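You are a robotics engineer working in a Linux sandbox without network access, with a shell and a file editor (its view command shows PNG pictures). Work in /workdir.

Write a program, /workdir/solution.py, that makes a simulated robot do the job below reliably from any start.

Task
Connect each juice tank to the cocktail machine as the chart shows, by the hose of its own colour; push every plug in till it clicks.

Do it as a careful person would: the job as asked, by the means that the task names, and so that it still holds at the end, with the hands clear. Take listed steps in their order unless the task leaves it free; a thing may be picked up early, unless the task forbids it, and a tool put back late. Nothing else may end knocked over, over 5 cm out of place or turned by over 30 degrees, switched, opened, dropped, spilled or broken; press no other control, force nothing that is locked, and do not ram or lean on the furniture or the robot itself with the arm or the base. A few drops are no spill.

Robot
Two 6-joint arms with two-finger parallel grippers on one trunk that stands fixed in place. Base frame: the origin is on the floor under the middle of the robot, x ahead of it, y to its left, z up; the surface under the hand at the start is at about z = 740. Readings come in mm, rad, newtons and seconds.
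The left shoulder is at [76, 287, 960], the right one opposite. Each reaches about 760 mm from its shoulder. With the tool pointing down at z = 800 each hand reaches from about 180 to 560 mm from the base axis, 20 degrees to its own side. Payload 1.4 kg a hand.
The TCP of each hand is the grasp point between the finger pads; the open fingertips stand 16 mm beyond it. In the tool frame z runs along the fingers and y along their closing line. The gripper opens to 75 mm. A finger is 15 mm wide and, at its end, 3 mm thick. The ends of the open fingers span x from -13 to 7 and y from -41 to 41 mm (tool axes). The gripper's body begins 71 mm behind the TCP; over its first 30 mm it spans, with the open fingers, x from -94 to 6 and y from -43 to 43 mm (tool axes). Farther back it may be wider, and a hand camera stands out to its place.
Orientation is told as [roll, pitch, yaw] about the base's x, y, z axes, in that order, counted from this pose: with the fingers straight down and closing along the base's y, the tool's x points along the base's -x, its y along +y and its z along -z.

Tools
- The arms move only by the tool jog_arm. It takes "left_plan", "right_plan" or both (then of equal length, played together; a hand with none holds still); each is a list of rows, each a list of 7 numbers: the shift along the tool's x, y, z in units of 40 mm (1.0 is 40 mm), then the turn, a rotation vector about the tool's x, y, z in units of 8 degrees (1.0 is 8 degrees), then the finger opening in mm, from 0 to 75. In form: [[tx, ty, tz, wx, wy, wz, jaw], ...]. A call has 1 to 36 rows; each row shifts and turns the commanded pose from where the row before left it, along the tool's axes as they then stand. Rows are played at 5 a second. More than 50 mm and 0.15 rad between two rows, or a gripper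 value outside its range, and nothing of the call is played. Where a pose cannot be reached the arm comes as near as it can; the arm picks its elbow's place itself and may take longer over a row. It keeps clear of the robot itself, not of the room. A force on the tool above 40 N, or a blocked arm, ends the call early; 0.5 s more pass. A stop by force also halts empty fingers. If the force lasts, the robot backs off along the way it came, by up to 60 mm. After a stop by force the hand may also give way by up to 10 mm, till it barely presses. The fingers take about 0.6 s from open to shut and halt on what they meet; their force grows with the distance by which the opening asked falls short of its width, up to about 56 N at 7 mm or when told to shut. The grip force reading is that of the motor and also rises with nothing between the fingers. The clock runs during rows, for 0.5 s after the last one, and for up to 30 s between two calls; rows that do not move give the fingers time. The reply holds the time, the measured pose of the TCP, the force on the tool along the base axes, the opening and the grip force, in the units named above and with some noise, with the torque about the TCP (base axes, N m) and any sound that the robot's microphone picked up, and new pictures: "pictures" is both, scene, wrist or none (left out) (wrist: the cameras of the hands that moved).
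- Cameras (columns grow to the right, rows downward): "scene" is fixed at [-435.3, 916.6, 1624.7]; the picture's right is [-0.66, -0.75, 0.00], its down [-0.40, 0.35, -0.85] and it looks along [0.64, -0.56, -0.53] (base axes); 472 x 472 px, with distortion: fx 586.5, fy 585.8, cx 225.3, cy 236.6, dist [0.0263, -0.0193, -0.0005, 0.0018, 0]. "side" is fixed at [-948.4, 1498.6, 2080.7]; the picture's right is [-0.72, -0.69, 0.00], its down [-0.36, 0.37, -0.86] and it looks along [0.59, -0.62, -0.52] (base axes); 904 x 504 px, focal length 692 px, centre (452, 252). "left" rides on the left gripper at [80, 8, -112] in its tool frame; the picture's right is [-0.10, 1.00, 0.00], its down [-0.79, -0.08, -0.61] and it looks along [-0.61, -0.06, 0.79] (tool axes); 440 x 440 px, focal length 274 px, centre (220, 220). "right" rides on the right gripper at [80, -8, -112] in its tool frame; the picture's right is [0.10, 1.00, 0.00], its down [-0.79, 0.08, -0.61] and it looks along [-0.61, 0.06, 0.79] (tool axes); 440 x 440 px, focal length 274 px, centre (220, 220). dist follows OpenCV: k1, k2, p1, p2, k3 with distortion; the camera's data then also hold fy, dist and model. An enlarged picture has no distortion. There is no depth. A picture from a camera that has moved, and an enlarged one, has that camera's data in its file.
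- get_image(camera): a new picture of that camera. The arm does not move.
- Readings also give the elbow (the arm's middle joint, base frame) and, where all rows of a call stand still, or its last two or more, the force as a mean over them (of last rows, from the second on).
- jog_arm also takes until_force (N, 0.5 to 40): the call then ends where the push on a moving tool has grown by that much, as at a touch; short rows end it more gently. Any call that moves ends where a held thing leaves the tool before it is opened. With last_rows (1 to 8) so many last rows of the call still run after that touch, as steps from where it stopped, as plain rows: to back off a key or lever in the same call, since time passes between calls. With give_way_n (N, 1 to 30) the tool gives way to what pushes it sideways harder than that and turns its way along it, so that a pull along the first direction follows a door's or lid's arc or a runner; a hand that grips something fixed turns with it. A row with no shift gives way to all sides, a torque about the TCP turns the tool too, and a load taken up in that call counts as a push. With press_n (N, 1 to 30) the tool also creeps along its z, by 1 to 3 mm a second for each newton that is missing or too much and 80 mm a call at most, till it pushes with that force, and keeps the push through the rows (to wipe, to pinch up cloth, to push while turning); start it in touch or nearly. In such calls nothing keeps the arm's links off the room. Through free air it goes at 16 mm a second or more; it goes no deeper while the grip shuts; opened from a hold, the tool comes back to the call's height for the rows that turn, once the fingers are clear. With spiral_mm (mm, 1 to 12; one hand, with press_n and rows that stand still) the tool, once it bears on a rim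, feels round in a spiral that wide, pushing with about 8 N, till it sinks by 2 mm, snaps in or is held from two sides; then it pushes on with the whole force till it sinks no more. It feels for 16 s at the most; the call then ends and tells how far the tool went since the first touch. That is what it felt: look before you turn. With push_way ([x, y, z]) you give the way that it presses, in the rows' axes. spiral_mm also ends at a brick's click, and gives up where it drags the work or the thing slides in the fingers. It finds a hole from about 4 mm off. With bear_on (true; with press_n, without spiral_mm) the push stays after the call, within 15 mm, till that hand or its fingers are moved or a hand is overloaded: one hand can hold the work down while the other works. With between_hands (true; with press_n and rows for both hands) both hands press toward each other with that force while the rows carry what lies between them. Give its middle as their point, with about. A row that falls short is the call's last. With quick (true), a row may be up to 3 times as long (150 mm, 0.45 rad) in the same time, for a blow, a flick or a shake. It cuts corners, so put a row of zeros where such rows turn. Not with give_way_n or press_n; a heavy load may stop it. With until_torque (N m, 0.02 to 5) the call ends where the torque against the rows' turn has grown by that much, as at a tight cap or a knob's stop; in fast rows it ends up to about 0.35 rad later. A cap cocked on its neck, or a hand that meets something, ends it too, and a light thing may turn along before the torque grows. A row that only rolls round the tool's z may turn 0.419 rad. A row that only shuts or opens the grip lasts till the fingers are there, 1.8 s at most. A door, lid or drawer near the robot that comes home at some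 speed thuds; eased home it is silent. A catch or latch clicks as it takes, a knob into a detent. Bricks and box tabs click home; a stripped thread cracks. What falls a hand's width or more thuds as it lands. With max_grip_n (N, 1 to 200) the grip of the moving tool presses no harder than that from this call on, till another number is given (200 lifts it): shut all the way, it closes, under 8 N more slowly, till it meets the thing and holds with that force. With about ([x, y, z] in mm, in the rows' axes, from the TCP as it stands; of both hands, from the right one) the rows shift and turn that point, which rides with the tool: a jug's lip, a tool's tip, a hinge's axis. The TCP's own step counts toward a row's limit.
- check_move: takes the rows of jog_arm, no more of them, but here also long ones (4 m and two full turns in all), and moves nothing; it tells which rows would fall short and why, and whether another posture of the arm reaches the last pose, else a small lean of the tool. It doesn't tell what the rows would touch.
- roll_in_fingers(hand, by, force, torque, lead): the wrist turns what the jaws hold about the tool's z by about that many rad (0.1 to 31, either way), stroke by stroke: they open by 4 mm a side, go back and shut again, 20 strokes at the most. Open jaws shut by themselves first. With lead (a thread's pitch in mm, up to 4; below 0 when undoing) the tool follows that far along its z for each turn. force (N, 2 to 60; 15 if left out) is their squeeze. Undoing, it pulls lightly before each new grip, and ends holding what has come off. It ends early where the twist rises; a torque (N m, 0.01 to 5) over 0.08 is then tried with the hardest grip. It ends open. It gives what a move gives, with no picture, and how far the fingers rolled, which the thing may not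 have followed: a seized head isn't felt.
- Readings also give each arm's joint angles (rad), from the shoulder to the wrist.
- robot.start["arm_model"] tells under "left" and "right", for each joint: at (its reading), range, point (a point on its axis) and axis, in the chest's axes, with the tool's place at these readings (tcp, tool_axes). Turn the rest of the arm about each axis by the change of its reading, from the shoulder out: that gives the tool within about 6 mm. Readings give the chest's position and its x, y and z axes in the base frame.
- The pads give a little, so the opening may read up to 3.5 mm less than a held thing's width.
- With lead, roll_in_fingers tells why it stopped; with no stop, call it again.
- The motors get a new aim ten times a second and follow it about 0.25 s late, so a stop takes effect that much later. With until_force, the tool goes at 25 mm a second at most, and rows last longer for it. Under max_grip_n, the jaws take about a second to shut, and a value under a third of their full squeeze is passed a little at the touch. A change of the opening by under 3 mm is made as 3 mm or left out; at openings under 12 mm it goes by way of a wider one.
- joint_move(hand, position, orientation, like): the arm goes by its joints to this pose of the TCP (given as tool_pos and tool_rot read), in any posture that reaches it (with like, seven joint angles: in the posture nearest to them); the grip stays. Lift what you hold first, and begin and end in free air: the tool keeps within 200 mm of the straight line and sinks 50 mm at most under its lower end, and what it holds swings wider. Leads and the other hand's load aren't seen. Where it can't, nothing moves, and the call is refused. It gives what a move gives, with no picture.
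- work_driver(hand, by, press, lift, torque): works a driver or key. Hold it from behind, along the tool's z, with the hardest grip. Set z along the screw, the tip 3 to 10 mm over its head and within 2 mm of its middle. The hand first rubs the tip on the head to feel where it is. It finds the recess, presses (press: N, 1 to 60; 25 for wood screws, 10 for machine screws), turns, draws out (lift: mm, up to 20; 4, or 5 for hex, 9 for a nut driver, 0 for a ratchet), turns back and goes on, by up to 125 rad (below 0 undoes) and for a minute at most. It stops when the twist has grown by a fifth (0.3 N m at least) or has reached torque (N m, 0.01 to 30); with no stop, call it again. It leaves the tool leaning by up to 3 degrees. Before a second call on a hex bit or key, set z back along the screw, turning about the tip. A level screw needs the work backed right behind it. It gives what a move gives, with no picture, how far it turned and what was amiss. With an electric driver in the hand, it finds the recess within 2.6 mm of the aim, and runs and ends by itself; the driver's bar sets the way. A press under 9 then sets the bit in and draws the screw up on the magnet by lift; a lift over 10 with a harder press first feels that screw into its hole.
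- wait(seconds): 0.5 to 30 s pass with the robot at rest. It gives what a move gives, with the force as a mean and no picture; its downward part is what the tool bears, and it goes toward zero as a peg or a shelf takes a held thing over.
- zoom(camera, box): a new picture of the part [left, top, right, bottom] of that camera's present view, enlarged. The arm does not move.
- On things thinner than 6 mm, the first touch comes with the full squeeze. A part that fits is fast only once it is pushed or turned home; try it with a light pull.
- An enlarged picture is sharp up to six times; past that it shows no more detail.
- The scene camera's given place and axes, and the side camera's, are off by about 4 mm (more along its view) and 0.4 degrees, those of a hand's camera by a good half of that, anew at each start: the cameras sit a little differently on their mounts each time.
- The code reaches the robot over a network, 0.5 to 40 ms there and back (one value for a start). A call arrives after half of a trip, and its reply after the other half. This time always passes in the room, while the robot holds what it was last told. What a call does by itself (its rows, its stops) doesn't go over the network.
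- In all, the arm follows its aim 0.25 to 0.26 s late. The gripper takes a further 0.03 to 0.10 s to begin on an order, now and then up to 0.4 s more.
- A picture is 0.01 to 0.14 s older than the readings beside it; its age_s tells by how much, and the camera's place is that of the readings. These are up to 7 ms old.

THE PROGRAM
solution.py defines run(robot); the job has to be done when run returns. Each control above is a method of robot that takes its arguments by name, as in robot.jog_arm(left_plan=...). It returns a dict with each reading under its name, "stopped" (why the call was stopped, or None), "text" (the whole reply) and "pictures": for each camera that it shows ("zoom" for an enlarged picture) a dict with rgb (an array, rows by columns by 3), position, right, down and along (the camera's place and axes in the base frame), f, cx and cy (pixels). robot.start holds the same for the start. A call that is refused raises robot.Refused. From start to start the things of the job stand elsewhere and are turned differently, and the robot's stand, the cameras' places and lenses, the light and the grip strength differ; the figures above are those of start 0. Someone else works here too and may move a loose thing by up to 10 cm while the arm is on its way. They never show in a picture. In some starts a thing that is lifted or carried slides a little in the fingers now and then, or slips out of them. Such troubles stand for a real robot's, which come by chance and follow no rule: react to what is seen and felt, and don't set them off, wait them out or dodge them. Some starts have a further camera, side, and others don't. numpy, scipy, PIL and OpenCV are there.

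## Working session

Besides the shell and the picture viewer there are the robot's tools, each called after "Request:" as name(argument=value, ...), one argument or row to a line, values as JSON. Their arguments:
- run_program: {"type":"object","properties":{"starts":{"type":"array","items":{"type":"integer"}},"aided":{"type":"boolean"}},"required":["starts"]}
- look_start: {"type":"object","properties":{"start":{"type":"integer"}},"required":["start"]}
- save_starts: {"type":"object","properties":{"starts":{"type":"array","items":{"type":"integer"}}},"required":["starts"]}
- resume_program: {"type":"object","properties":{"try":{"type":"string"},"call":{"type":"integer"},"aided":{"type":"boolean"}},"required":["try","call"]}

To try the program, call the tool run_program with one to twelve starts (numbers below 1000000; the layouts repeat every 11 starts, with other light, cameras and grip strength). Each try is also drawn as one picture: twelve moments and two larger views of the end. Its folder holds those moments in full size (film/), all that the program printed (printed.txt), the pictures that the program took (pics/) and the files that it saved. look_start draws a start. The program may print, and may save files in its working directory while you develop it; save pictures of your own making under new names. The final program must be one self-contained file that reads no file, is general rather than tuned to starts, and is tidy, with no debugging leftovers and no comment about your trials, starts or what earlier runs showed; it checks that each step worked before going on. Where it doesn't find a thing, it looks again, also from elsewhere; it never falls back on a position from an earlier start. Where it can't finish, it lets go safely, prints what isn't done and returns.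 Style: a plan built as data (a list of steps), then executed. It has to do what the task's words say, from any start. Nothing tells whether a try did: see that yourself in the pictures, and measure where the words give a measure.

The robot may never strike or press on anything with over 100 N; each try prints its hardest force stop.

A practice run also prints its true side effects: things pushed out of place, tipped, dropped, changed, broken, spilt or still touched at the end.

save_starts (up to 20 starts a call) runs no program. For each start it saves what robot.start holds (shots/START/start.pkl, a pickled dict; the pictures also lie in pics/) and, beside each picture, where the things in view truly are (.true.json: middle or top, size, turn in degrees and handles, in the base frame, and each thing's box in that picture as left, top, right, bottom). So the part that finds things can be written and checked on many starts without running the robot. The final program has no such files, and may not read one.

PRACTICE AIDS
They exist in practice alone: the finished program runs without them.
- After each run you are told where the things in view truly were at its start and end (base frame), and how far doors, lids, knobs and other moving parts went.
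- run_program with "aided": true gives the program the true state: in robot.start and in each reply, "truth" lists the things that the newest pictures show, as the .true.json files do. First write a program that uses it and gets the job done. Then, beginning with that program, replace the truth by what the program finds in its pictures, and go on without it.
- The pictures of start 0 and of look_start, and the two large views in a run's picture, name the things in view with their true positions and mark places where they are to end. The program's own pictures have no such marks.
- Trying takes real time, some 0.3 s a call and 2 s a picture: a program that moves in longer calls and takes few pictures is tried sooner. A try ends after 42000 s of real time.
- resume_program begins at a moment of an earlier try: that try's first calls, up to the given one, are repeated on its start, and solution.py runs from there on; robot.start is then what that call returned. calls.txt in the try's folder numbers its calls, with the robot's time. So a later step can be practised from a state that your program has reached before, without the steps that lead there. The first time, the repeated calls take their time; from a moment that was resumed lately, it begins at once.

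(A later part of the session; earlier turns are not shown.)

```bash
cd /workdir && sed -n 330,530p src/08_job.py; cat src/dbg.py
```

```text
            free = arm.push(shifted(home, -gap), carry(held, NOSE), (forward, 0, trim - down), most)
            show(f"  push {forward}", arm, nose(), arm.heard)  # DBG
            if "snap" in arm.heard or "click" in arm.heard:
                self.clicked.add(socket)
            if socket in self.clicked or nose()[0] < 3.5 or arm.reading("opening") < 8:
                break
            trim += 0.8 * (arm.force[2] - down) * free
        arm.steer([arm.joints], 40)
        arm.relax()
        show("  eased", arm, nose())  # DBG
        if socket in self.clicked:
            arm.offsets.append(nose()[1:].clip(-2.5, 2.5))
        return socket in self.clicked or nose()[0] > 5.5

    def press_again(self, colour, socket, gap):
        """Takes a plug that sticks out of its socket, and pushes it home."""
        arm, plug = self.use(sides_for(SOCKET_Y[socket])[0]), seated(socket, gap)
        print("  press again", colour, gap)  # DBG
        self.clicked.discard(socket)
        grip = Grip(BY_BODY, PITCH)
        hand, held = take_hold(plug, grip)
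        arm.jaw = grip.jaw
        arm.move(shifted(hand, z=80), shifted(hand, z=45))
        self.look(arm)
        held = arm.grasp(hand, held, grip)
        self.press(arm, socket, held, shifted(arm.pose, gap))
        arm.let_go()

    # -------- the steps

    def learn(self, side):
        """Lets an arm learn where it stands, from several views of the machine."""
        arm, shots = self.use(side), []
        arm.rise()
        arm.jaw = WIDE
        for back in (0, 20, -15):
            for pose in LEARNING_POSES:
                arm.move(shifted(arm.mirrored(*pose), x=-back))
                shots.append((arm.photograph(), arm.joints))
            if arm.kinematics.find_mount([view for view, _ in shots], arm.reading("opening")):
                break
        arm.kinematics.forget()
        located = [view for view, joints in shots if arm.kinematics.correct(view, joints)]
        self.views += located
        if len(located) < 3:
            raise Trouble(f"the {side} camera doesn't find the machine")

    def read_chart(self):
        tanks, figures = tank_sockets(self.views), port_figures(self.views)
        for side in self.arms:
            arm = self.use(side)
            for pose in CHART_POSES:
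                arm.move(arm.mirrored(*pose))
                ports = chart_ports(arm.photograph(), figures)
                if ports:
                    self.links = {colour: (ports[colour], tanks[colour]) for colour in HUES}
                    return
        raise Trouble("the chart can't be read")

    def arrange(self, y, lanes):
        """Sees to it that the loose hoses round this y lie untangled, and each in its lane."""
        loose, moved = {colour: lane for colour, lane in lanes.items() if colour not in self.plugged.values()}, []
        for _ in range(14 if any(lane.sign * y >= 0 for lane in loose.values()) else 0):
            with self.retrying():
                moves = list(useful_moves(self.survey(y, loose)))
                if not moves:
                    return
                move = max(moves, key=lambda move: move.gain * 0.8 ** moved.count(move.colour))
                print("  move", move.colour, round(move.gain), np.round([move.end, move.spot]))  # DBG
                moved.append(move.colour)
                self.last_seen[move.colour] = move.end.imag
                ends, around = self.find(move.colour)
                plug = min(ends, key=lambda end: abs(place_of(end.pose) - move.end))
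                self.shift(plug, around, frame((move.spot.real, move.spot.imag, BODY_RADIUS)), OVER_LOOSE)
                self.tried.clear()

    def clear(self, colour, inner, outer):
        """Sees to it that a hose's free end lies between two distances from the middle."""
        sign = np.sign(SOCKET_Y[self.links[colour][1]])
        for _ in range(4):
            with self.retrying():
                ends, around = self.find(colour)
                plug, y = ends[-1], sign * ends[-1].pose[1, 3]
                if inner <= y <= outer:
                    return
                goal = sign * np.clip(y, inner + SPRING_BACK, outer - SPRING_BACK)
                self.shift(plug, around, self.spot_for(plug, goal, around))
                self.tried.clear()

    def connect(self, colour, socket):
        """Looks at a socket and does what it needs next, till its plug is seen to be home."""
        for _ in range(12):
            with self.retrying():
                gap = self.gap(colour, socket)
                if gap is None:
                    self.fetch(colour, socket)
                elif gap < (3.0 if socket in self.clicked else 1.3):
                    return self.tried.clear()
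                else:
                    self.press_again(colour, socket, gap)
        raise Trouble(f"the {colour} plug isn't home in its {'port' if IS_PORT[socket] else 'tank'}")

    def park(self, side):
        arm = self.arms[side]
        arm.relax()
        arm.rise()
        arm.jaw = WIDE
        arm.move(arm.mirrored(*PARKED))

    @contextmanager
    def retrying(self):
        """Lets go if an attempt fails, ready for the next one."""
        try:
            yield
        except Trouble as trouble:
            print(f"Trying again: {trouble}.")
            self.active.let_go()


# ---------------------------------------------------------------- the plan

def hose_groups(links):
    """The hoses of each side from the inner tank outward, in groups that are connected together.

    Once a hose is in its port, its free end trails to about TRAIL from there. Where that is under
    the tank of the hose before it, that tank has to wait: such hoses form a group.
    """
    groups, tank_before = [], None
    for colour in sorted(links, key=lambda colour: (links[colour][1] > 5, abs(SOCKET_Y[links[colour][1]]))):
        port, tank = SOCKET_Y[list(links[colour])]
        if not groups or (tank_before - port) * np.sign(tank) < TRAIL:
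            groups.append([])
        groups[-1].append(colour)
        tank_before = tank
    return groups


def hose_lanes(links):
    """For each hose: its side, and how far out it has to lie while the hoses before it are connected."""
    lanes, taken = {}, []
    for group in hose_groups(links):
        for colour in group:
            port, tank = SOCKET_Y[list(links[colour])]
            sign = np.sign(tank)
            limits = [sign * y + NEAREST for y in taken]
            limits += [inner + LANE for side, inner in lanes.values() if side == sign]
            lanes[colour] = Lane(sign, max(limits + [sign * port]))
            taken += [port, port + sign * TRAIL]
        taken += [SOCKET_Y[links[colour][1]] for colour in group]
    return lanes


def hose_steps(job):
    """First the hoses are sorted. Then, in each group, come the ports and the tanks in reverse."""
    lanes = hose_lanes(job.links)
    steps = [(job.arrange, y, lanes) for y in (-SURVEY_FAR, SURVEY_FAR, 0)]
    for group in hose_groups(job.links):
        ports, tanks = np.transpose([job.links[colour] for colour in group])
        outward = SOCKET_Y[ports] * np.sign(SOCKET_Y[tanks])
        slots = [(outward[outward < y + TRAIL - NEAREST].max() + NEAREST,
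                  outward[outward >= y + TRAIL - NEAREST].min(initial=y + TRAIL + 2 * NEAREST) - NEAREST)
                 for y in outward]
        for i, colour in enumerate(group):
            steps += [(job.clear, group[before], *slots[before]) for before in reversed(range(i))]
            steps += [(job.arrange, SOCKET_Y[tanks[i]], lanes), (job.connect, colour, ports[i])]
        steps.append((job.arrange, SOCKET_Y[tanks[-1]], lanes))
        steps += [(job.connect, colour, tank) for colour, tank in zip(group, tanks)][::-1]
    return steps


def execute(steps):
    """Does the steps in their order; returns what went wrong in them."""
    troubles = []
    for action, *arguments in steps:
        print("STEP", action.__name__, [a if isinstance(a, str) else round(float(min(a, 999))) for a in arguments if not isinstance(a, dict)], "call", action.__self__.arms["left"].robot._n)  # DBG
        try:
            action(*arguments)
        except Trouble as trouble:
            print("FAILED", trouble)  # DBG
            raise Abort  # DBG
            troubles.append(trouble)
    return troubles


def run(robot):
    job = Job(robot)
    troubles = execute([(job.learn, "right"), (job.learn, "left"), (job.read_chart,)])
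    if job.links:
        execute(hose_steps(job))
        sockets = sorted((socket, colour) for colour, link in job.links.items() for socket in link)
        troubles = execute([(job.connect, colour, socket) for socket, colour in reversed(sockets)])
    troubles += execute([(job.park, side) for side in job.arms])
    for trouble in troubles:
        print(f"Not done: {trouble}.")
import pickle, time, os
LOG=[]; T0=time.time()
import builtins,sys
_F=[]
def print(*a):
    if not _F: return builtins.print(*a)
    builtins.print(*a,file=_F[0],flush=True)
    if str(a[0]).startswith(('Not done','FAILED')): builtins.print(*a)
np.set_printoptions(suppress=True,linewidth=170,precision=2)
class Abort(Exception): pass
MAXCALLS=1500
def note(tag,arm=None,**kw):
    if arm is not None and arm.robot._n>MAXCALLS: raise Abort
    d=dict(tag=tag,wall=time.time()-T0,**kw)
    if arm is not None:
        d.update(side=arm.side,reply={k:v for k,v in arm.reply.items() if k!='pictures'},aim=arm.aim.copy(),pose=arm.pose,joints=arm.joints,jaw=arm.jaw,learned=arm.kinematics.learned.copy(),eye=arm.kinematics.eye(),n=getattr(arm.robot,'_n',None))
    if 'view' in d:
        v=d.pop('view'); d['cam']=v.pose.copy(); d['white']=v.white; d['located']=getattr(v,'located',None); d['surprise']=getattr(v,'surprise',None)
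        if not hasattr(v,'marks'): v.marks=[]
        d['_view']=v; d['hidden']=np.packbits(v.hidden>0)
    if 'picture' in d:
        d['picture']=dict(d['picture']); d['picture']['jpg']=cv2.imencode('.jpg',np.ascontiguousarray(d['picture'].pop('rgb')[...,::-1]),[cv2.IMWRITE_JPEG_QUALITY,96,cv2.IMWRITE_JPEG_SAMPLING_FACTOR,cv2.IMWRITE_JPEG_SAMPLING_FACTOR_444])[1]
    LOG.append(d)
    for e in [e for e in LOG if '_view' in e][:-6]: e['marks']=e.pop('_view').marks
def dump():
    for e in LOG:
        if '_view' in e: e['marks']=e.pop('_view').marks
    pickle.dump(LOG,open('log.pkl','wb'))
def run(robot):
    LOG.append(dict(tag='start',start=robot.start)); _F.append(open('dbg.txt','w'))
    try: main(robot)
    except Abort: builtins.print('ABORTED at call',robot._n)
    finally: dump(); print('wall',round(time.time()-T0))
def show(tag,a,*extra):
    p=a.pose; r=a.reply
    print(tag,'n%d'%a.robot._n,p[:3,3].round(1),'p%.0f'%np.degrees(np.arctan2(np.hypot(p[0,2],p[1,2]),-p[2,2])),'F',a.force.round(0),'o',a.reading('opening'),*[e.round(1) if hasattr(e,'round') else e for e in extra])
```

```bash
cd /workdir && cat src/07_arm.py
```

```text
# ---------------------------------------------------------------- the arms

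def find_fingertip(brightness, expected):
    """The pixel of a finger's dark point against the table, near the expected one, or None."""
    steps = np.arange(-24, 24.1, 0.5)
    pixels = expected + np.stack(np.meshgrid(steps, steps), -1)
    patch = sample(brightness, pixels)
    table, finger = np.median(patch[:16]), np.percentile(patch[-16:], 20)
    labels = cv2.connectedComponents((patch < (table + finger) / 2).astype(np.uint8))[1]
    foot = labels[-16:].ravel()
    dark = labels == np.bincount(foot, foot > 0).argmax()
    top = dark.any(1).argmax()
    if finger > 0.75 * table or not 2 < top < 74 or not 18 < dark[top + 20].sum() < 36:
        return None
    return pixels[top, 0] + [np.nonzero(dark[top:top + 3])[1].mean() / 2, -0.25]


def clears_machine(pose):
    """Whether the hand is clear of the machine and the tanks in this pose."""
    x, y, z = carry(pose, HAND_CORNERS).T
    return ((x < -2) | (z > np.where(np.abs(y) < 140, 90, 175))).all()


class Kinematics:
    """Where the tool and the camera are for given joint readings, learned from pictures.

    What is learned: the robot's stand (0-5), the joints' offsets (6-11), their sag (12-15) and
    the camera's turn on its mount (16-18).
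    """

    def __init__(self, start, side):
        model, chest = start["arm_model"][side], np.array(start["chest position"])
        self.rest = np.array(model["at"])[JOINTS]
        self.limits = np.array(model["range"])[JOINTS]
        self.axes = unit(np.array(model["axis"])[JOINTS])
        self.points = np.array(model["point"])[JOINTS] + chest
        self.tool = frame(model["tcp"] + chest,
                          Rotation.from_matrix(np.array(model["tool_axes"]).T).as_matrix())
        picture = start["pictures"][side]
        axes = np.array([picture[key] for key in ("right", "down", "along")]).T
        camera = frame(picture["position"], Rotation.from_matrix(axes).as_matrix())
        self.mount = self.given_mount = np.linalg.inv(self.tool) @ camera
        self.forget()

    def forget(self):
        self.learned = np.zeros(19)
        self.doubt = np.diag(np.r_[30, 45, 3, np.radians([0.3, 0.3, 4] + [2.0] * 5 + [3.0]),
                                   0.01, 0.01, 0.01, 0.01, np.radians([0.4] * 3)] ** 2)
        self.local = np.eye(4)

    def chain(self, joints):
        """The tool's pose as the robot reads it, and the joints' axes and points."""
        link, axes, points = np.eye(4), [], []
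        for axis, point, angle in zip(self.axes, self.points, joints - self.rest):
            axes.append(link[:3, :3] @ axis)
            points.append(carry(link, point))
            rotation = turn(axis * angle)
            link = link @ frame(point - rotation @ point, rotation)
        return link @ self.tool, np.array(axes), np.array(points)

    def modelled(self, joints, learned):
        tool, axes, points = self.chain(joints)
        weight = np.cross(carry(tool, (-40, 0, -120)) - points, (0, 0, -1)) / 250
        sag = np.r_[0, learned[12:16], 0] * (weight * axes).sum(1)
        machine = frame((470, 0, 740)) @ twist(learned[:6])
        return np.linalg.inv(machine) @ self.chain(joints + learned[6:12] + sag)[0]

    def pose(self, joints):
        return self.local @ self.modelled(joints, self.learned)

    def camera(self, joints, learned):
        return self.modelled(joints, learned) @ self.mount @ frame(axes=turn(learned[16:]))

    def eye(self):
        """The camera's frame in the tool's."""
        return self.mount @ frame(axes=turn(self.learned[16:]))

    def find_mount(self, views, opening):
        """Learns where the camera sits, from the open fingers' tips in pictures of the table."""
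        tips = (FINGERTIP + [0, opening / 2, 0]) * [[1, 1, 1], [1, -1, 1]]
        tips, view = carry(np.linalg.inv(self.given_mount), tips), views[0]
        stack = np.sort([view.grey + view.chroma for view in views], axis=0)
        for brightness in stack[[-2, -1, len(stack) // 2]]:
            seen = [find_fingertip(brightness, pixel) for pixel in view.pixels(tips)]
            if any(pixel is None for pixel in seen):
                continue
            gaps, jacobian = slopes(lambda x: (view.pixels(tips - x) - seen).ravel(), np.zeros(3))
            error = -np.linalg.lstsq(jacobian, gaps, rcond=None)[0]
            print("  mount", error, gaps + jacobian @ error)  # DBG
            if np.abs(gaps + jacobian @ error).max() < 1.0 and np.abs(error).max() < 14:
                self.mount = self.given_mount @ frame(error)
                return True
        return False

    def correct(self, view, joints):
        """Finds the pose of a new picture and learns from it; tells whether that worked."""
        view.pose = guess = self.camera(joints, self.learned)
        jacobian = slopes(lambda p: between(guess, self.camera(joints, p)), self.learned)[1]
        slack = spread(1.0, 0.25)
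        information = locate(view, jacobian @ self.doubt @ jacobian.T + slack)
        if information is None:
            view.pose = self.local @ guess
            return False
        noise = slack + np.linalg.inv(information + np.linalg.inv(spread(100, 30)))
        learned = self.learned
        for _ in range(2):
            gap, jacobian = slopes(lambda p: between(view.pose, self.camera(joints, p)), learned)
            gain = self.doubt @ jacobian.T @ np.linalg.inv(jacobian @ self.doubt @ jacobian.T + noise)
            learned = self.learned - gain @ (gap + jacobian @ (self.learned - learned))
        self.learned, self.doubt = learned, self.doubt - gain @ jacobian @ self.doubt
        self.local = view.pose @ np.linalg.inv(self.camera(joints, learned))
        view.surprise = between(guess, view.pose)  # DBG
        return True

    def joints_at(self, tool, joints):
        """The joint angles, close to these, that belong to a pose as the robot reads it."""
        for _ in range(4):
            joints = joints + np.linalg.solve(self.jacobian(joints), between(self.chain(joints)[0], tool))
        return joints

    def solve(self, target, joints):
        """The readings at which the tool has the target pose, or None if out of reach."""
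        scale = np.r_[1, 1, 1, 200, 200, 200]
        for _ in range(40):
            gap = between(self.pose(joints), target) * scale
            if np.abs(gap).max() < 0.02:
                inside = (joints > self.limits[:, 0] + 0.04) & (joints < self.limits[:, 1] - 0.04)
                return joints if inside.all() else None
            jacobian = self.jacobian(joints) * scale[:, None]
            step = np.linalg.solve(jacobian.T @ jacobian + np.eye(6), jacobian.T @ gap)
            joints = joints + step * min(1, 0.3 / np.abs(step).max())
        return None

    def jacobian(self, joints):
        """The tool's twist, in its own axes, for each joint's turn."""
        tool, axes, points = self.chain(joints)
        return np.c_[np.cross(axes, tool[:3, 3] - points) @ tool[:3, :3], axes @ tool[:3, :3]].T


class Arm:
    """One arm with its gripper and its camera."""

    def __init__(self, robot, side):
        self.robot, self.side, self.sign = robot, side, 1 if side == "left" else -1
        self.kinematics = Kinematics(robot.start, side)
        self.take(robot.start)
        self.aim = self.tool  # the commanded pose, in the robot's own terms
        self.lead = np.zeros(6)  # by how much each joint is commanded beyond its goal
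        self.jaw = WIDE
        self.offsets = [np.array([0.0, 0.6])]  # where, in y and z, seated plugs seemed off their sockets

    def reading(self, name):
        return self.reply[f"{self.side}_{name}"]

    def take(self, reply):
        """Notes the readings of a reply; the tool's pose is told more finely than the joints."""
        self.reply = reply
        axes = Rotation.from_euler("xyz", self.reading("tool_rot")).as_matrix() @ TOOL_DOWN
        self.tool = frame(self.reading("tool_pos"), axes)
        rough = np.array(self.reading("joint angles"))[JOINTS]
        self.joints = self.kinematics.joints_at(self.tool, rough)

    @property
    def pose(self):
        return self.kinematics.pose(self.joints)

    @property
    def force(self):
        """The force on the tool."""
        return np.array(self.reply.get(f"{self.side}_mean force", self.reading("contact_force")))

    def mirrored(self, position, yaw, pitch):
        """This hand's version of a pose that is told for the left one."""
        return hand_pose(np.multiply(position, (1, self.sign, 1)), self.sign * yaw, pitch)

    def joints_for(self, pose, near=None):
        joints = self.kinematics.solve(pose, self.joints if near is None else near)
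        if joints is None:
            raise Trouble(f"the {self.side} arm can't reach {pose[:3, 3].round()}")
        return joints

    def path_through(self, poses):
        path = [self.joints]
        for pose in poses:
            path.append(self.joints_for(pose, path[-1]))
        return path

    def rows_for(self, path, step):
        """Rows that lead the commanded pose through these joint angles in straight lines."""
        rows, here = [], self.aim
        for joints, stride in zip(path, np.broadcast_to(step, len(path))):
            aim = self.kinematics.chain(joints)[0]
            whole = between(here, aim)
            count = int(max(np.linalg.norm(whole[:3]), 330 * np.linalg.norm(whole[3:])) / stride) + 1
            poses = [here @ twist(whole * i / count) for i in range(count + 1)]
            for part in map(between, poses, poses[1:]):
                rows.append([*part[:3] / 40, *np.degrees(part[3:]) / 8, self.jaw])
            here = aim
        return np.array(rows).tolist()

    def still(self, count):
        return [[0, 0, 0, 0, 0, 0, self.jaw]] * count

    def play(self, rows, **options):
        self.take(self.robot.jog_arm(**{f"{self.side}_plan": rows}, **options))
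        note("jog", self, rows=rows)  # DBG

    def steer(self, path, step, rest=1):
        """Plays the commanded pose through these joint angles; tells whether nothing stopped it."""
        rows = self.rows_for(path, step) + self.still(rest)
        self.aim = self.kinematics.chain(path[-1])[0]
        self.heard = ""
        for first in range(0, len(rows), 36):
            self.play(rows[first:first + 36])
            self.heard += str(self.reply.get("heard", ""))
            if self.reply["stopped"] or "out of reach" in self.reply["text"]:
                print("   STOP", self.reply["stopped"], self.reply["text"].split("\n")[-1])  # DBG
                self.relax()
                return False
        return True

    def relax(self):
        """Makes the pose at which the arm stands its commanded pose."""
        self.aim = self.tool
        with suppress(self.robot.Refused):
            self.take(self.robot.joint_move(hand=self.side, position=self.reading("tool_pos"),
                                            orientation=self.reading("tool_rot"),
                                            like=self.reading("joint angles")))
        note("relax", self)  # DBG

    def reaches(self, *poses):
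        """Whether the arm could go through these poses, clear of the machine and of itself."""
        try:
            rows = self.rows_for(self.path_through(poses)[1:], 150)
        except Trouble:
            return False
        return all(map(clears_machine, poses)) and "every row is in reach" in \
            self.robot.check_move(**{f"{self.side}_plan": rows})["text"]

    def move(self, *poses, step=30.0):
        """Goes through the poses, aiming beyond each by what the joints trail."""
        path = np.array(self.path_through(poses))
        leads = FRICTION * np.clip(np.diff(path, axis=0) / 0.005, -1, 1)
        self.lead = leads[-1]
        if not self.steer(path[1:] + leads, step, 2):
            raise Trouble(f"the {self.side} arm was stopped on its way")

    def glide(self, pose, run_up, point, tolerance):
        """Brings a point of the tool exactly to its place in a pose.

        The joints stick in small steps, but a longer stroke ends alike each time: so the stroke
        from run_up away is repeated, each time aimed off by what the last one missed.
        """
        _, far, goal = self.path_through([shifted(pose, *run_up), pose])
        slack = FRICTION * np.sign(goal - far)
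        self.lead = slack.copy()
        for gain in (0.75, 0.5, 0.4, 0.3, 0.3, 0.3, 0.3, 0.3):
            if not self.steer([far - slack, far + self.lead, goal + self.lead], [20, 20, 5]):
                raise Trouble(f"the {self.side} arm was stopped near its goal")
            miss = carry(self.pose, point) - carry(pose, point)
            note("miss", miss=miss)  # DBG
            if (np.abs(miss) < tolerance).all() or np.linalg.norm(miss) > 15:
                break
            self.lead += self.joints_for(shifted(pose, *-gain * miss), goal) - goal
        if np.abs(miss).max() > 5:
            raise Trouble(f"the {self.side} hand is held off its goal by {miss.round()} mm")

    def go_on(self, pose, step):
        """Continues the last stroke to this pose."""
        if not self.steer([self.joints_for(pose) + self.lead], step):
            raise Trouble(f"the {self.side} arm was stopped at {self.pose[:3, 3].round()}")

    def push(self, pose, point, force, most):
        """In this pose, presses a point of the tool on with a force, by loading each soft joint."""
        own = pose[:3, :3].T @ force
        torques = self.kinematics.jacobian(self.joints).T @ np.r_[own, np.cross(point, own)]
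        goal, load = self.joints_for(pose) + self.lead, torques / STIFFNESS
        while np.abs(goal + load - self.joints).max() > most and np.abs(load).max() > 0.01:
            load *= 0.99
        return self.steer([goal + load], 25 if most <= MOST_LEAD else 45, 3)

    def set_jaw(self, width):
        self.jaw = float(width)
        self.play(self.still(3))

    def grasp(self, hand, held, grip):
        """Comes down to a pose and shuts the fingers; returns the plug's frame in the tool's."""
        self.jaw = grip.jaw
        self.glide(shifted(hand, z=22), 9 * hand[:3, 1] + [0, 0, 18], PINCH, (2.0, 1.5, 2.0))
        aim = hand
        for _ in range(4):
            self.go_on(aim, 6)
            miss = carry(self.pose, PINCH) - carry(hand, PINCH)
            show("  down", self, miss)  # DBG
            if miss[2] < 1.5 or self.force[2] > 4 + min(miss[2], 5):
                break
            aim = shifted(aim, *-miss.clip(-7, 7))
        if self.force[2] > 11:
            self.relax()
        held = np.linalg.inv(self.pose) @ hand @ held
        held[1, 3] = 0.0
        shut, least, most = (0, 14, 17.5) if grip.along == BY_BODY else (5, 6, 17.5)
        self.set_jaw(shut)
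        show("  shut", self)  # DBG
        if not least < self.reading("opening") < most:
            raise Trouble("the fingers didn't close on the plug")
        return held

    def lift(self, held, height):
        """Draws a held plug off the machine, and up to this height if it is lower."""
        x, _, z = (self.pose @ held)[:3, 3]
        back, up = min(0, -50 - x), max(height - z, 5)
        self.move(shifted(self.pose, back / 2, 0, min(up, 10)), shifted(self.pose, back, 0, up), step=15)
        show("  lifted", self)  # DBG

    def lay(self, held, goal):
        """Carries a held plug to a place on the table."""
        down = goal @ np.linalg.inv(upright(held))
        self.move(shifted(down, z=self.pose[2, 3] - down[2, 3]), shifted(down, z=2), step=12)
        show("  laid", self)  # DBG

    def settle(self, held, spot):
        """Lets the table turn a lightly held plug to how it should sit; returns how it is held then."""
        self.lay(held, spot)
        hand, held = take_hold(spot, Grip(BY_BODY, PITCH + 1))
        self.play(self.still(3), max_grip_n=LIGHT_GRIP)
        show("  light", self)  # DBG
        try:
            self.move(shifted(hand, z=-6), step=12)
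            show("  turned", self)  # DBG
        finally:
            self.play(self.still(5), max_grip_n=FULL_GRIP)
        show("  firm", self)  # DBG
        self.lift(held, OVER_TABLE)
        return held

    def rise(self, height=110.0):
        """Draws the empty hand up: a little backward at first, or else as it can."""
        for back, aside in [(15, 0), (0, 0), (-10, 40)]:
            pose = self.pose
            if pose[2, 3] > height - 15:
                return
            first = shifted(pose, *-back * pose[:2, 2], 28)
            with suppress(Trouble):
                self.move(*[first] * (not aside),
                          shifted(first, 0, self.sign * aside, height - first[2, 3]), step=20)

    def let_go(self):
        self.set_jaw(max(self.jaw, OPEN))
        self.rise()

    def photograph(self):
        """A picture of the hand camera at rest, with the fingers marked in it."""
        self.take(self.robot.wait(seconds=0.5))
        picture = self.robot.get_image(camera=self.side)["pictures"][self.side]
        view = View(picture, pose=self.pose @ self.kinematics.eye())
        self.hide_fingers(view)
        note("look", self, view=view, picture=picture)  # DBG
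        return view

    def look(self, hidden=()):
        """A picture whose pose is corrected by the machine's front, where that shows.

        Plugs with the frames in hidden may stand between the camera and the machine.
        """
        view = self.photograph()
        for plug in hidden:
            view.hide(carry(np.linalg.inv(view.pose) @ plug, PLUG_HULL))
        view.located = self.kinematics.correct(view, self.joints)
        LOG[-1].update(cam=view.pose, located=view.located, pose=self.pose)  # DBG
        return view

    def zoom(self, view, point, times):
        """An enlarged picture round a point, from the pose of the view just taken."""
        half = view.size / times / 2
        middle = np.clip(view.project(point) + 0.5, half, view.size - half)
        box = np.r_[middle - half, middle + half].round().astype(int).tolist()
        picture = self.robot.zoom(camera=self.side, box=box)["pictures"]["zoom"]
        close = View(picture, view.white, view.pose)
        self.hide_fingers(close)
        note("zoom", self, view=close, picture=picture)  # DBG
        return close

    def panorama(self, view):
        """The table's part of the view just taken, enlarged; the fingers step aside for each strip."""
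        zooms, strips = [], []
        for left, columns, jaw in [(0, slice(300), 0), (99, slice(120, 320), WIDE), (198, slice(140, None), 0)]:
            self.set_jaw(jaw)
            zooms.append(self.robot.zoom(camera=self.side, box=[left, 0, left + 242, 242])["pictures"]["zoom"])
            strips.append(zooms[-1]["rgb"][:, columns])
        picture = zooms[0] | {"rgb": np.hstack(strips)}
        note("panorama", self, view=View(picture, view.white, view.pose), picture=picture)  # DBG
        return View(picture, view.white, view.pose)

    def hide_fingers(self, view):
        inverse, gap = np.linalg.inv(self.kinematics.eye()), self.reading("opening") / 2
        for sign in (1, -1):
            corners = [(x, sign * (gap + y), z) for x, y, z in
                       [(-12, -0.3, 16), (7, 0.5, 16.5), (7, 4.5, 16.5), (10, -0.3, -5),
                        (10, -0.3, -71), (10, 27, -71), (-50, -0.3, -71), (-50, 27, -71)]]
            view.hide(carry(inverse, corners))
        view.hide(carry(inverse, [(x, y, z) for x in (10, -90) for y in (-60, 60)
                                  for z in (-62, -100)]))
```

```bash
cd /workdir && cat src/04_machine.py src/05_plugs.py; cat dev/t20.py dev/t23.py dev/t25.py dev/pan.py dev/k.sh dev/s.sh; ls
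```

```text
# ---------------------------------------------------------------- the machine's front

def circle(count):
    """Unit vectors all round the x axis."""
    angles = np.linspace(0, 2 * np.pi, count, endpoint=False)
    return np.c_[np.zeros(count), np.cos(angles), np.sin(angles)]


def front_outline(_eye):
    """The rings round the sockets and the rim of the light panel."""
    points, sides, names = [], [], []
    for socket, radius, port in zip(SOCKETS, RING_RADIUS, IS_PORT):
        points += list(socket + radius * circle(24))
        sides += list(-circle(24) if port else circle(24))
        names += ["grey" if port else "chroma"] * 24
    for y in np.linspace(-125, 125, 30):
        points += [(0, y, PANEL_TOP), (0, y, PANEL_BOTTOM)]
        sides += [(0, 0, 1), (0, 0, -1)]
    for z in np.linspace(15, 68, 8):
        points += [(0, PANEL_HALF, z), (0, -PANEL_HALF, z)]
        sides += [(0, 1, 0), (0, -1, 0)]
    names += ["grey"] * (len(points) - len(names))
    return np.array(points), np.cross([1, 0, 0], sides), np.array(sides), np.array(names)


def oval_blobs(mask):
    """The middles and axes of the parts of a mask whose outer rim is an ellipse."""
    contours, links = cv2.findContours(mask.astype(np.uint8), cv2.RETR_CCOMP, cv2.CHAIN_APPROX_NONE)
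    for contour, link in zip(contours, links[0] if contours else []):
        if link[3] >= 0 or not 18 <= len(contour) <= 200:
            continue
        middle, (a, b), angle = cv2.fitEllipseDirect(contour)
        if min(a, b) < max(5, 0.35 * max(a, b)):
            continue
        axes = turn([0, 0, np.radians(angle)])[:2, :2] * [a / 2, b / 2]
        radii = np.linalg.norm((contour[:, 0] - middle) @ np.linalg.inv(axes).T, axis=1)
        if np.abs(radii - 1).max() * min(a, b) / 2 < 1.4:
            yield np.array(middle), axes


def find_rings(view):
    """Things that look like a socket's ring, as (pixel, radius in pixels, whether a port's)."""
    rings, around = [], circle(8)[:, 1:]
    for middle, axes in oval_blobs(view.coloured):
        band = np.median(sample(view.chroma, middle + 0.7 * around @ axes.T))
        if sample(view.chroma, middle[None])[0] < 0.5 * band:
            rings.append((middle, np.linalg.norm(axes, 2), False))
    panel = cv2.morphologyEx(cv2.blur(view.grey, (3, 3)), cv2.MORPH_CLOSE, np.ones((41, 41)))
    for middle, axes in oval_blobs((view.grey < 0.66 * panel) & ~view.coloured):
        if sample(view.chroma, middle + 1.3 * around @ axes.T).max() < 0.3:
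            rings.append((middle, np.linalg.norm(axes, 2), True))
    return rings


def match_rings(view, place, covariance):
    """The correction x of a rough camera pose under which most rings lie on sockets, or None."""
    rings = find_rings(view)
    sizes = view.f * RING_RADIUS / np.maximum(carry(place(np.zeros(6)), SOCKETS)[:, 2], 5.0)
    pairs = [(r, s) for r, (_, radius, port) in enumerate(rings) for s in range(12)
             if port == IS_PORT[s] and 0.6 < radius / sizes[s] < 1.5]
    prior, results = np.linalg.inv(covariance), []
    for seed in pairs:
        matched, x = [seed], np.zeros(6)
        while True:
            seen, sockets = np.array([rings[r][0] for r, _ in matched]), [s for _, s in matched]
            for _ in range(2):
                pixels, jacobian = slopes(lambda y: view.pixels(carry(place(y), SOCKETS)), x)
                rows = jacobian[sockets].reshape(-1, 6)
                left = np.linalg.inv(prior + rows.T @ rows)
                step = left @ (rows.T @ (seen - pixels[sockets]).ravel() - prior @ x)
                x, pixels = x + step, pixels + jacobian @ step
            gates = np.linalg.inv(jacobian @ left @ jacobian.transpose(0, 2, 1) + np.eye(2))
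            options = [((rings[r][0] - pixels[s]) @ gates[s] @ (rings[r][0] - pixels[s]), r, s)
                       for r, s in pairs if all(r != a and s != b for a, b in matched)]
            if not options or min(options)[0] > 12 or x @ prior @ x > 40:
                break
            matched.append(min(options)[1:])
        if len(matched) >= 5 and len({IS_PORT[s] for s in sockets}) == 2:
            results.append((len(matched) - x @ prior @ x / 10, x))
    return max(results, key=lambda result: result[0])[1] if results else None


def locate(view, covariance):
    """Corrects view.pose by the machine's front; returns the information gained, or None."""
    guess = view.pose

    def place(x):
        return np.linalg.inv(guess @ twist(x))

    rough = np.sqrt(covariance[:3, :3].trace()) > 9
    start = match_rings(view, place, covariance) if rough else np.zeros(6)
    if start is None:
        return None
    x, information, shown, fits = fit_outline(view, place, front_outline, covariance,
                                              (7, 4, 2.5, 2), start)
    if fits.sum() < max(18, 0.3 * shown.sum()):
        return None
    view.pose = guess @ twist(x)
    return information


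# ---------------------------------------------------------------- plugs

AHEAD = np.array([1.0, 0.0, 0.0])
NOSE = NOSE_END * AHEAD
PLUG_HULL = np.vstack([along * AHEAD + radius * circle(12) for along, radius in
                       [(BODY_HALF, 9.7), (-BODY_HALF, 9.7), (-40, 5)]])


def plug_outline(colour, wanted):
    """The outline of a plug's coloured body: its "flanks" and its "front" and "rear" rims."""

    def outline(eye):
        distance = max(np.hypot(eye[1], eye[2]), 1e-3)
        near = eye * [0, 1, 1] / distance
        aside = np.cross(AHEAD, near)
        parts = []
        stations = [(s, 8.35) for s in (11.5, 9, -9.5, -12)] + [(s, 7.5) for s in (5, 2, -1, -4)]
        for along, radius in stations if "flanks" in wanted and distance > 30 else []:
            lean = radius / distance
            for sign in (1, -1):
                out = near * lean + sign * aside * np.sqrt(1 - lean ** 2)
                parts.append((along * AHEAD + radius * out, AHEAD, out))
        for end in [end for end, name in [(1, "front"), (-1, "rear")] if name in wanted]:
            facing = eye[0] * end > BODY_HALF
            steep = distance > 0.8 * abs(eye[0])
            angles = ([-72, -60, 60, 72] if steep else [-75, -60, -45, -30, 30, 45, 60, 75]) \
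                if facing else np.linspace(-56, 56, 9)
            for angle in np.radians(angles):
                out = (-near if facing else near) * np.cos(angle) + aside * np.sin(angle)
                parts.append((end * BODY_HALF * AHEAD + 8.05 * out, np.cross(AHEAD, out), end * AHEAD))
        return (*map(np.array, zip(*parts)), np.full(len(parts), colour))

    return outline


def plug_pose(base, x):
    """A plug's frame, shifted by x[:3] and swung about its own y and z by x[3:]."""
    return base @ twist(np.r_[x[:3], 0, x[3:]])


def plug_marks(view, middles, directions, along, across, toward):
    """The pixels of marks on plugs: along the axis, across it and toward the camera, in mm."""
    sight = view.pose[:3, 3] - middles
    aside = unit(np.cross(directions, sight))
    near = np.cross(aside, directions)
    grid = np.array([(a, b, toward) for a in along for b in across])
    axes = np.stack([directions, aside, near], -2)
    return view.project(middles[..., None, :] + grid @ axes)


def plug_likeness(view, colour, middles, directions):
    """How well the colour fills the bodies of plugs that lie so, and how well it ends there."""
    mask = view.mask(colour).astype(np.float32)

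    def share(*marks):
        return sample(mask, plug_marks(view, middles, directions, *marks)).mean(-1)

    body = share(np.linspace(-12, 12, 9), (-6, -3, 0, 3, 6), 0)
    flanks = share(np.linspace(-11, 11, 6), (-10.5, 10.5), 0)
    ends = share((20, 23, 26), (-2, 2), 4) + share((-17, -20, -23), (-3, 0, 3), 5.5)
    return body - 0.25 * flanks - 0.25 * ends


def nose_evidence(view, colour, pose):
    """Above zero if the plug points the way its frame does: nose ahead, hose behind."""
    mask, evidence = view.mask(colour).astype(np.float32), 0.0
    for sign in (1, -1):
        def marks(*where):
            return plug_marks(view, pose[:3, 3], sign * pose[:3, 0], *where)

        shaft = sample(view.grey, marks(np.arange(17, 28, 0.5), (-1.5, 0, 1.5), 3.8)).reshape(-1, 3).mean(1)
        ring = max(min(shaft[:i].max(), shaft[i:].max()) - shaft[i] for i in range(7, 16))
        hose = sample(mask, marks((-27, -29, -31, -33), np.arange(-4, 5), 2)).reshape(4, -1).max(1).mean()
        evidence += sign * (min(2 * ring, 1.0) + 0.8 * hose)
    return evidence


def fit_plug(view, colour, guesses, doubt, reaches, wanted=("flanks", "front", "rear")):
    """The pose of a plug near the first guess, or else another, and the share of its outline that fits."""
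    inverse = np.linalg.inv(view.pose)
    covariance = np.diag(np.r_[doubt[:3], np.radians(doubt[3:])] ** 2)
    results = []
    for guess in guesses:
        x, _, shown, fits = fit_outline(view, lambda x: inverse @ plug_pose(guess, x),
                                        plug_outline(colour, wanted), covariance, reaches)
        share = fits.sum() / max(shown.sum(), 0.7 * len(shown), 7.5 * len(wanted))
        results.append((share - 0.15 * bool(results), plug_pose(guess, x), share))
        if results[0][0] > 0.75:
            break
    return max(results, key=lambda result: result[0])[1:]


def find_plugs(view, colour):
    """The plugs of a colour, taken to lie on the table."""
    mask = (view.mask(colour) & (view.hidden < 0.5)).astype(np.uint8)
    mask = cv2.morphologyEx(mask, cv2.MORPH_CLOSE, np.ones((3, 3)))
    thickness = cv2.distanceTransform(mask, cv2.DIST_L2, 5)
    pixels = np.argwhere(thickness > 2.5)[:, ::-1].astype(float)
    if not len(pixels):
        return []
    places = view.at_height(pixels, BODY_RADIUS)
    scale = view.f / np.maximum((places - view.pose[:3, 3]) @ view.pose[:3, 2], 1)
    width = sample(thickness, pixels) / scale
    places = places[(width > 5.2) & (width < 16) & (places[:, 0] < -8) & (places[:, 0] > -300)
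                    & (np.abs(places[:, 1]) < 600) & (scale > 0.55)]
    if not len(places):
        return []
    places = np.unique((places / [1.5, 1.5, 0.5]).round(), axis=0) * [1.5, 1.5, 0.5]
    yaws = np.arange(0, 360, 8)
    directions = np.array([heading(yaw)[:, 0] for yaw in yaws])
    middles, directions = np.broadcast_arrays(places[:, None], directions[None])
    scores = plug_likeness(view, colour, middles, directions)
    plugs = []
    while scores.max() > 0.6 and len(plugs) < 6:
        i, j = np.unravel_index(scores.argmax(), scores.shape)
        reach = 3.0 * view.f / np.linalg.norm(places[i] - view.pose[:3, 3])
        pose, fit = fit_plug(view, colour, [frame(places[i], heading(yaws[j]))], (4, 4, 1.0, 3, 12),
                             (max(reach, 3), max(reach / 2, 2.5), 2))
        evidence = nose_evidence(view, colour, pose)
        if evidence < 0:
            pose = pose @ frame(axes=heading(180))
        scores[np.linalg.norm(places - places[i], axis=1) < 9] = 0
        if fit > 0.5 and all(np.linalg.norm(pose[:3, 3] - other.pose[:3, 3]) > 13 for other in plugs):
            plugs.append(Plug(colour, pose, fit * min(1.0, 0.5 + abs(evidence)), view))
            scores[np.linalg.norm(places - pose[:3, 3], axis=1) < 12] = 0
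    return plugs


import sys,time
sys.path.insert(0,'/workdir/dev')
from lv import load
from core import *
def surveys(run):
    out=[]
    for e in load(run):
        if e['tag']=='panorama': v=View(e['picture'],e['white'],e['cam']); v.n=e['n']; out.append(v)
    return out
import sys
sys.path.insert(0,'/workdir/dev')
from core import *
class J:
    links=dict(green=(3,0),red=(5,1),orange=(6,2),yellow=(4,9),blue=(7,10),purple=(8,11))
    arrange='arr';clear='clear';connect='con'
print({k:(int(a),int(b)) for k,(a,b) in hose_lanes(J.links).items()})
print('; '.join(' '.join(str(a) for a in s if not isinstance(a,dict)) for s in hose_steps(J)))
import sys,time
sys.path.insert(0,'/workdir/dev')
from core import *
class J: links=dict(green=(3,0),red=(5,1),orange=(6,2),yellow=(4,9),blue=(7,10),purple=(8,11))
for done,teth,ps in [([6,5,3,0],5,[(-74,154,39),(-47,150,28),(-41,137,25),(-30,115,15)]),([6,5,3,0,1],6,[(-55,76,22),(-28,91,18),(-56,102,29),(-58,114,35)]),([6,5,3,0,1,2,4],4,[(-72,-64,-35),(-80,-41,-29)]),([6,5,3,0,1,2,4,9,7,8,11],7,[(-73,-197,-35),(-27,-184,-24)])]:
    J.plugged=done; B=Job.hanging_hoses(J)
    for x,y,yaw in ps:
        p=frame((x,y,8.5),heading(yaw)); G=[g for g in grips(p,B,Counter()) if clears_machine(take_hold(p,g)[0])]
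        print((x,y,yaw),[tuple(np.round(g).astype(int).tolist()) for g in G[:3]],free_spot(p,y,[],B,SOCKET_Y[[teth]])[:2,3])
# pan.py cols scale RUN_START:i,j,k ...  panoramas with traces
import sys
sys.path.insert(0,'/workdir/dev')
from t21 import *
cols,sc=int(sys.argv[1]),float(sys.argv[2]); ims=[]
for a in sys.argv[3:]:
    r,ns=a.split(':'); V=surveys(r)
    for i in eval(ns+','):
        v=V[i]; H=list(find_hoses(v,LANES)); m=best(H); im=cv2.resize(paint(v,H,[m] if m else []),None,fx=sc,fy=sc,interpolation=cv2.INTER_AREA); cv2.putText(im,f'{r} {i} n{v.n}',(3,im.shape[0]-6),0,.5,(0,255,255),1); ims.append(im)
        print(r,i,describe(H),{c[0]:x for c,x in v.scores.items() if x})
ims+=[ims[0]*0]*(-len(ims)%cols)
cv2.imwrite('/workdir/tmp/a.png',np.vstack([np.hstack(ims[i:i+cols]) for i in range(0,len(ims),cols)]))
#!/bin/bash
# key lines only: k.sh RUN_START from to width
f=/workdir/runs/${1/_/_start}/dbg.txt
grep -n "" $f | sed -n "${2:-1},${3:-9999}p" | grep "STEP c\|sweep\|Trying\|shift\|held\|FAILED\|STOP.*force\|hover\|  move\|  survey\|  drag" | sed "s/[(),']//g; s/  */ /g; s/\[ /[/g; s/ \]/]/g; s/ True -2.*//; s/held.*True/held/; s/Trying again/!!/; s/connect //; s/\(\.[0-9]\)[0-9]/\1/g" | cut -c1-${4:-100}
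#!/bin/bash
# compact view of a dbg.txt: s.sh file from to
sed -n "${2:-1},${3:-9999}p" $1 | grep -v "^  shut\|^  touch\|^  aimed\|^  push 8\|^  push 15\|^  tanks\|^  chart" | sed "s/[(),']//g; s/  */ /g; s/\[ /[/g; s/ \]/]/g; s/ 1\.0\b/ ./g" | cut -c1-${4:-150}
build.sh
dev
pics
runs
shots
solution.py
src
start0
tmp
```

```bash
cd /workdir && cat dev/t21.py; diff tmp/src_v5/05b_hoses.py src/05b_hoses.py | head -90; python3 dev/pan.py 2 0.7 024_1:0,4 023_2:1 023_10:1 2>&1 | cut -c1-200
```

```text
import sys,time
sys.path.insert(0,'/workdir/dev')
from t20 import *
from itertools import combinations_with_replacement as cwr
LANES={k:Lane(*v) for k,v in dict(green=(1,237),red=(1,137),orange=(1,-22),yellow=(-1,52),blue=(-1,220),purple=(-1,320)).items()}
def paint(v,H,M=()):
    im=v.raw[...,::-1].copy()
    for h in H:
        px=table_pixels(v,h.course).round().astype(int)
        for a,b,l in zip(px,px[1:],h.level): cv2.line(im,tuple(a.tolist()),tuple(b.tolist()),(255,255,255) if l>.7 else (0,0,0),1)
    for k,m in enumerate(M):
        a,b=table_pixels(v,np.array([m.end,m.spot])).round().astype(int).tolist(); cv2.arrowedLine(im,a,b,(255,255,0) if k==0 else (255,0,255),3-min(k,1))
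    return im[::-1,::-1]
def describe(H):
    out=[]
    for a,b in cwr(H,2):
        S=crossings(a.course,b.course); S=np.triu(S,2) if a is b else S
        if twists(a,b): out.append(f"{a.colour[0]}{b.colour[0]}={twists(a,b):.0f}"+''.join(f"({a.level[i]:.2f},{b.level[j]:.2f})" for i,j in np.argwhere(S)[:4]).replace('0.','.'))
    return ' '.join(out)
def best(H):
    return max(useful_moves(H),key=lambda m:m.gain,default=None)
if __name__=='__main__':
  rows=[]
  for s in (2,5,7,9,10):
    row=[]
    for i,v in enumerate(surveys(f'023_{s}')):
        t=time.time(); H0=H=list(find_hoses(v,LANES)); M=[]
        for k in range(4):
            m=best(H)
            if not m or m.gain<=0: break
            M.append(m); H=[h if h.colour!=m.colour else (lambda w:Hose(h.colour,h.lane,np.r_[h.course[::w],[m.spot]*22],np.r_[h.level[::w],[2+k]*22]))(1 if h.course[-1]==m.end else -1) for h in H]
        row.append(cv2.resize(paint(v,H0,M),None,fx=.65,fy=.65,interpolation=cv2.INTER_AREA))
        print(s,i,''.join(h.colour[0] for h in H0),describe(H0),[(c[0],x) for c,x in v.scores.items() if x and c not in [h.colour for h in H0]],[(m.colour[0],round(m.gain)) for m in M],round(time.time()-t))
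    rows.append(np.hstack(row))
  cv2.imwrite('/workdir/tmp/a.png',np.vstack(rows))
12,15c12,14
< def trace(plug, other_half=None):
<     """The likeliest course of a hose from a plug to its middle, and how well the picture shows it."""
<     view, bends = plug.view, np.radians([0, 5, -5, 12, -12, 24, -24])
<     own = view.mask(plug.colour).astype(np.float32)
---
> def trace(view, colour, courses, other_half=None):
>     """The likeliest way in which one of these beginnings goes on for half a hose, and how well it shows."""
>     own = view.mask(colour).astype(np.float32)
17,20c16,18
<         cv2.polylines(own, [table_pixels(view, other_half[:-4]).astype(np.int32)], False, 0.0, 15)
<     layer = np.maximum(cv2.GaussianBlur(own, (0, 0), 3), np.float32(UNSEEN) * view.coloured)
<     axis = complex(*plug.pose[:2, 0]) * np.arange(0, -CRIMP_END, PACE)
<     courses, scores = place_of(plug.pose) + np.array([-axis, axis]), np.zeros(2)
---
>         cv2.polylines(own, [table_pixels(view, other_half[:-4]).astype(np.int32)], False, 0.0, 14)
>     layer = np.maximum(cv2.GaussianBlur(own, (0, 0), 2.7), np.float32(UNSEEN) * view.coloured)
>     bends, scores = np.radians([0, 5, -5, 12, -12, 24, -24]), np.zeros(len(courses))
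34,35c32,39
< def find_hoses(view, colours):
<     """The hoses that can be followed from one plug to the other.
---
> def follow(plug, last=None):
>     """How well a hose shows from one plug to the last, which may be hidden, and its course."""
>     def beginnings(pose):
>         return place_of(pose) + np.outer((1, -1), np.arange(5) * PACE) * complex(*pose[:2, 0])
> 
>     first, one = trace(plug.view, plug.colour, beginnings(plug.pose))
>     second, other = trace(plug.view, plug.colour, beginnings(last.pose) if last else first[None, -2:], first)
>     return (one + other) * (min(one, other) > 0.5), np.r_[first, second[::-1] if last else second[2:]]
37,42d40
<     Where a hose passes under something its colour is interrupted: that gives its level.
<     """
<     def halves(start, end):
<         first, one = trace(start)
<         second, other = trace(end, first)
<         return (one + other) * (min(one, other) > 0.5), np.r_[first, second[::-1]]
44c42,44
<     for colour in colours:
---
> def find_hoses(view, lanes):
>     """The hoses that can be followed. Where one passes under something, its colour and level drop."""
>     for colour, lane in lanes.items():
46,47c46,47
<         score, course = max(starmap(halves, permutations(plugs, 2)), key=itemgetter(0), default=(0, None))
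<         view.scores = getattr(view, "scores", {}) | {colour: round(float(score), 2)}  # DBG
---
>         score, course = max(starmap(follow, permutations(plugs)), key=itemgetter(0)) if plugs else (0, None)
>         view.scores = getattr(view, "scores", {}) | {colour: (len(plugs), round(float(score), 2))}  # DBG
53c53
<             yield Hose(colour, course, np.where(view.shows(pixels).all(1), level, UNSEEN))
---
>             yield Hose(colour, lane, course, np.where(view.shows(pixels).all(1), level, UNSEEN))
80a81,86
> def swaps(first, second):
>     """How often the plugs of two hoses have to pass each other till the hoses lie side by side."""
>     gaps = (first.course[[0, -1], None] - second.course[[0, -1]]).imag
>     return max(twists(first, second), (gaps * (np.prod(first.lane) - np.prod(second.lane)) < 0).sum())
> 
> 
82,84c88,90
<     """The cost of a hose's twists; they are undone more easily with its ends apart."""
<     turns = sum(twists(hose, other) for other in others + [hose])
<     return turns and 200 * turns + 0.5 * max(0, 110 - abs((hose.course[0] - hose.course[-1]).imag))
---
>     """The cost of a hose's being tangled; that is undone more easily with its ends apart."""
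>     count = twists(hose, hose) + sum(swaps(hose, other) for other in others)
>     return count and 200 * count + 0.5 * max(0, 110 - abs((hose.course[0] - hose.course[-1]).imag))
87c93
< def trespass(course, sign, inner):
---
> def trespass(course, lane, margin=0.0):
89,90c95,96
<     ends, flanks = np.sort(sign * course[np.array([[0, -1], [20, -21]])].imag)
<     lacks = inner + np.array([0, ROOM]) - np.minimum(ends, flanks + 45)
---
>     ends, flanks = np.sort(lane.sign * course[np.array([[0, -1], [20, -21]])].imag)
>     lacks = lane.inner + margin + np.array([0, ROOM]) - np.minimum(ends, flanks + 45)
94c100
< def tidying_moves(hose, others, sign, inner):
---
> def tidying_moves(hose, others):
97c103
<     before = tangle(hose, others) + trespass(course, sign, inner)
---
>     before = tangle(hose, others) + trespass(course, hose.lane, SPRING_BACK)
102c108
<     for x, y in product(range(-50, -131, -20), end.imag + np.arange(-172, 173, 8)):
---
>     for x, y in product(range(-50, -111, -20), end.imag + np.arange(-172, 173, 8)):
024_1 0  {'g': (0, 0.0), 'r': (0, 0.0), 'o': (0, 0.0), 'y': (2, 0.0), 'b': (2, 1.61), 'p': (2, 1.5)}
024_1 4  {'g': (2, 1.37), 'r': (2, 1.62), 'o': (2, 1.52), 'y': (2, 1.53), 'b': (0, 0.0), 'p': (0, 0.0)}
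023_2 1  {'g': (0, 0.0), 'r': (2, 0.0), 'o': (2, 1.62), 'y': (2, 1.65), 'b': (2, 1.63), 'p': (1, 0.0)}
023_10 1 oo=1(.95,.74) {'g': (0, 0.0), 'r': (2, 1.35), 'o': (2, 1.59), 'y': (2, 1.62), 'b': (2, 1.61), 'p': (1, 0.0)}
```

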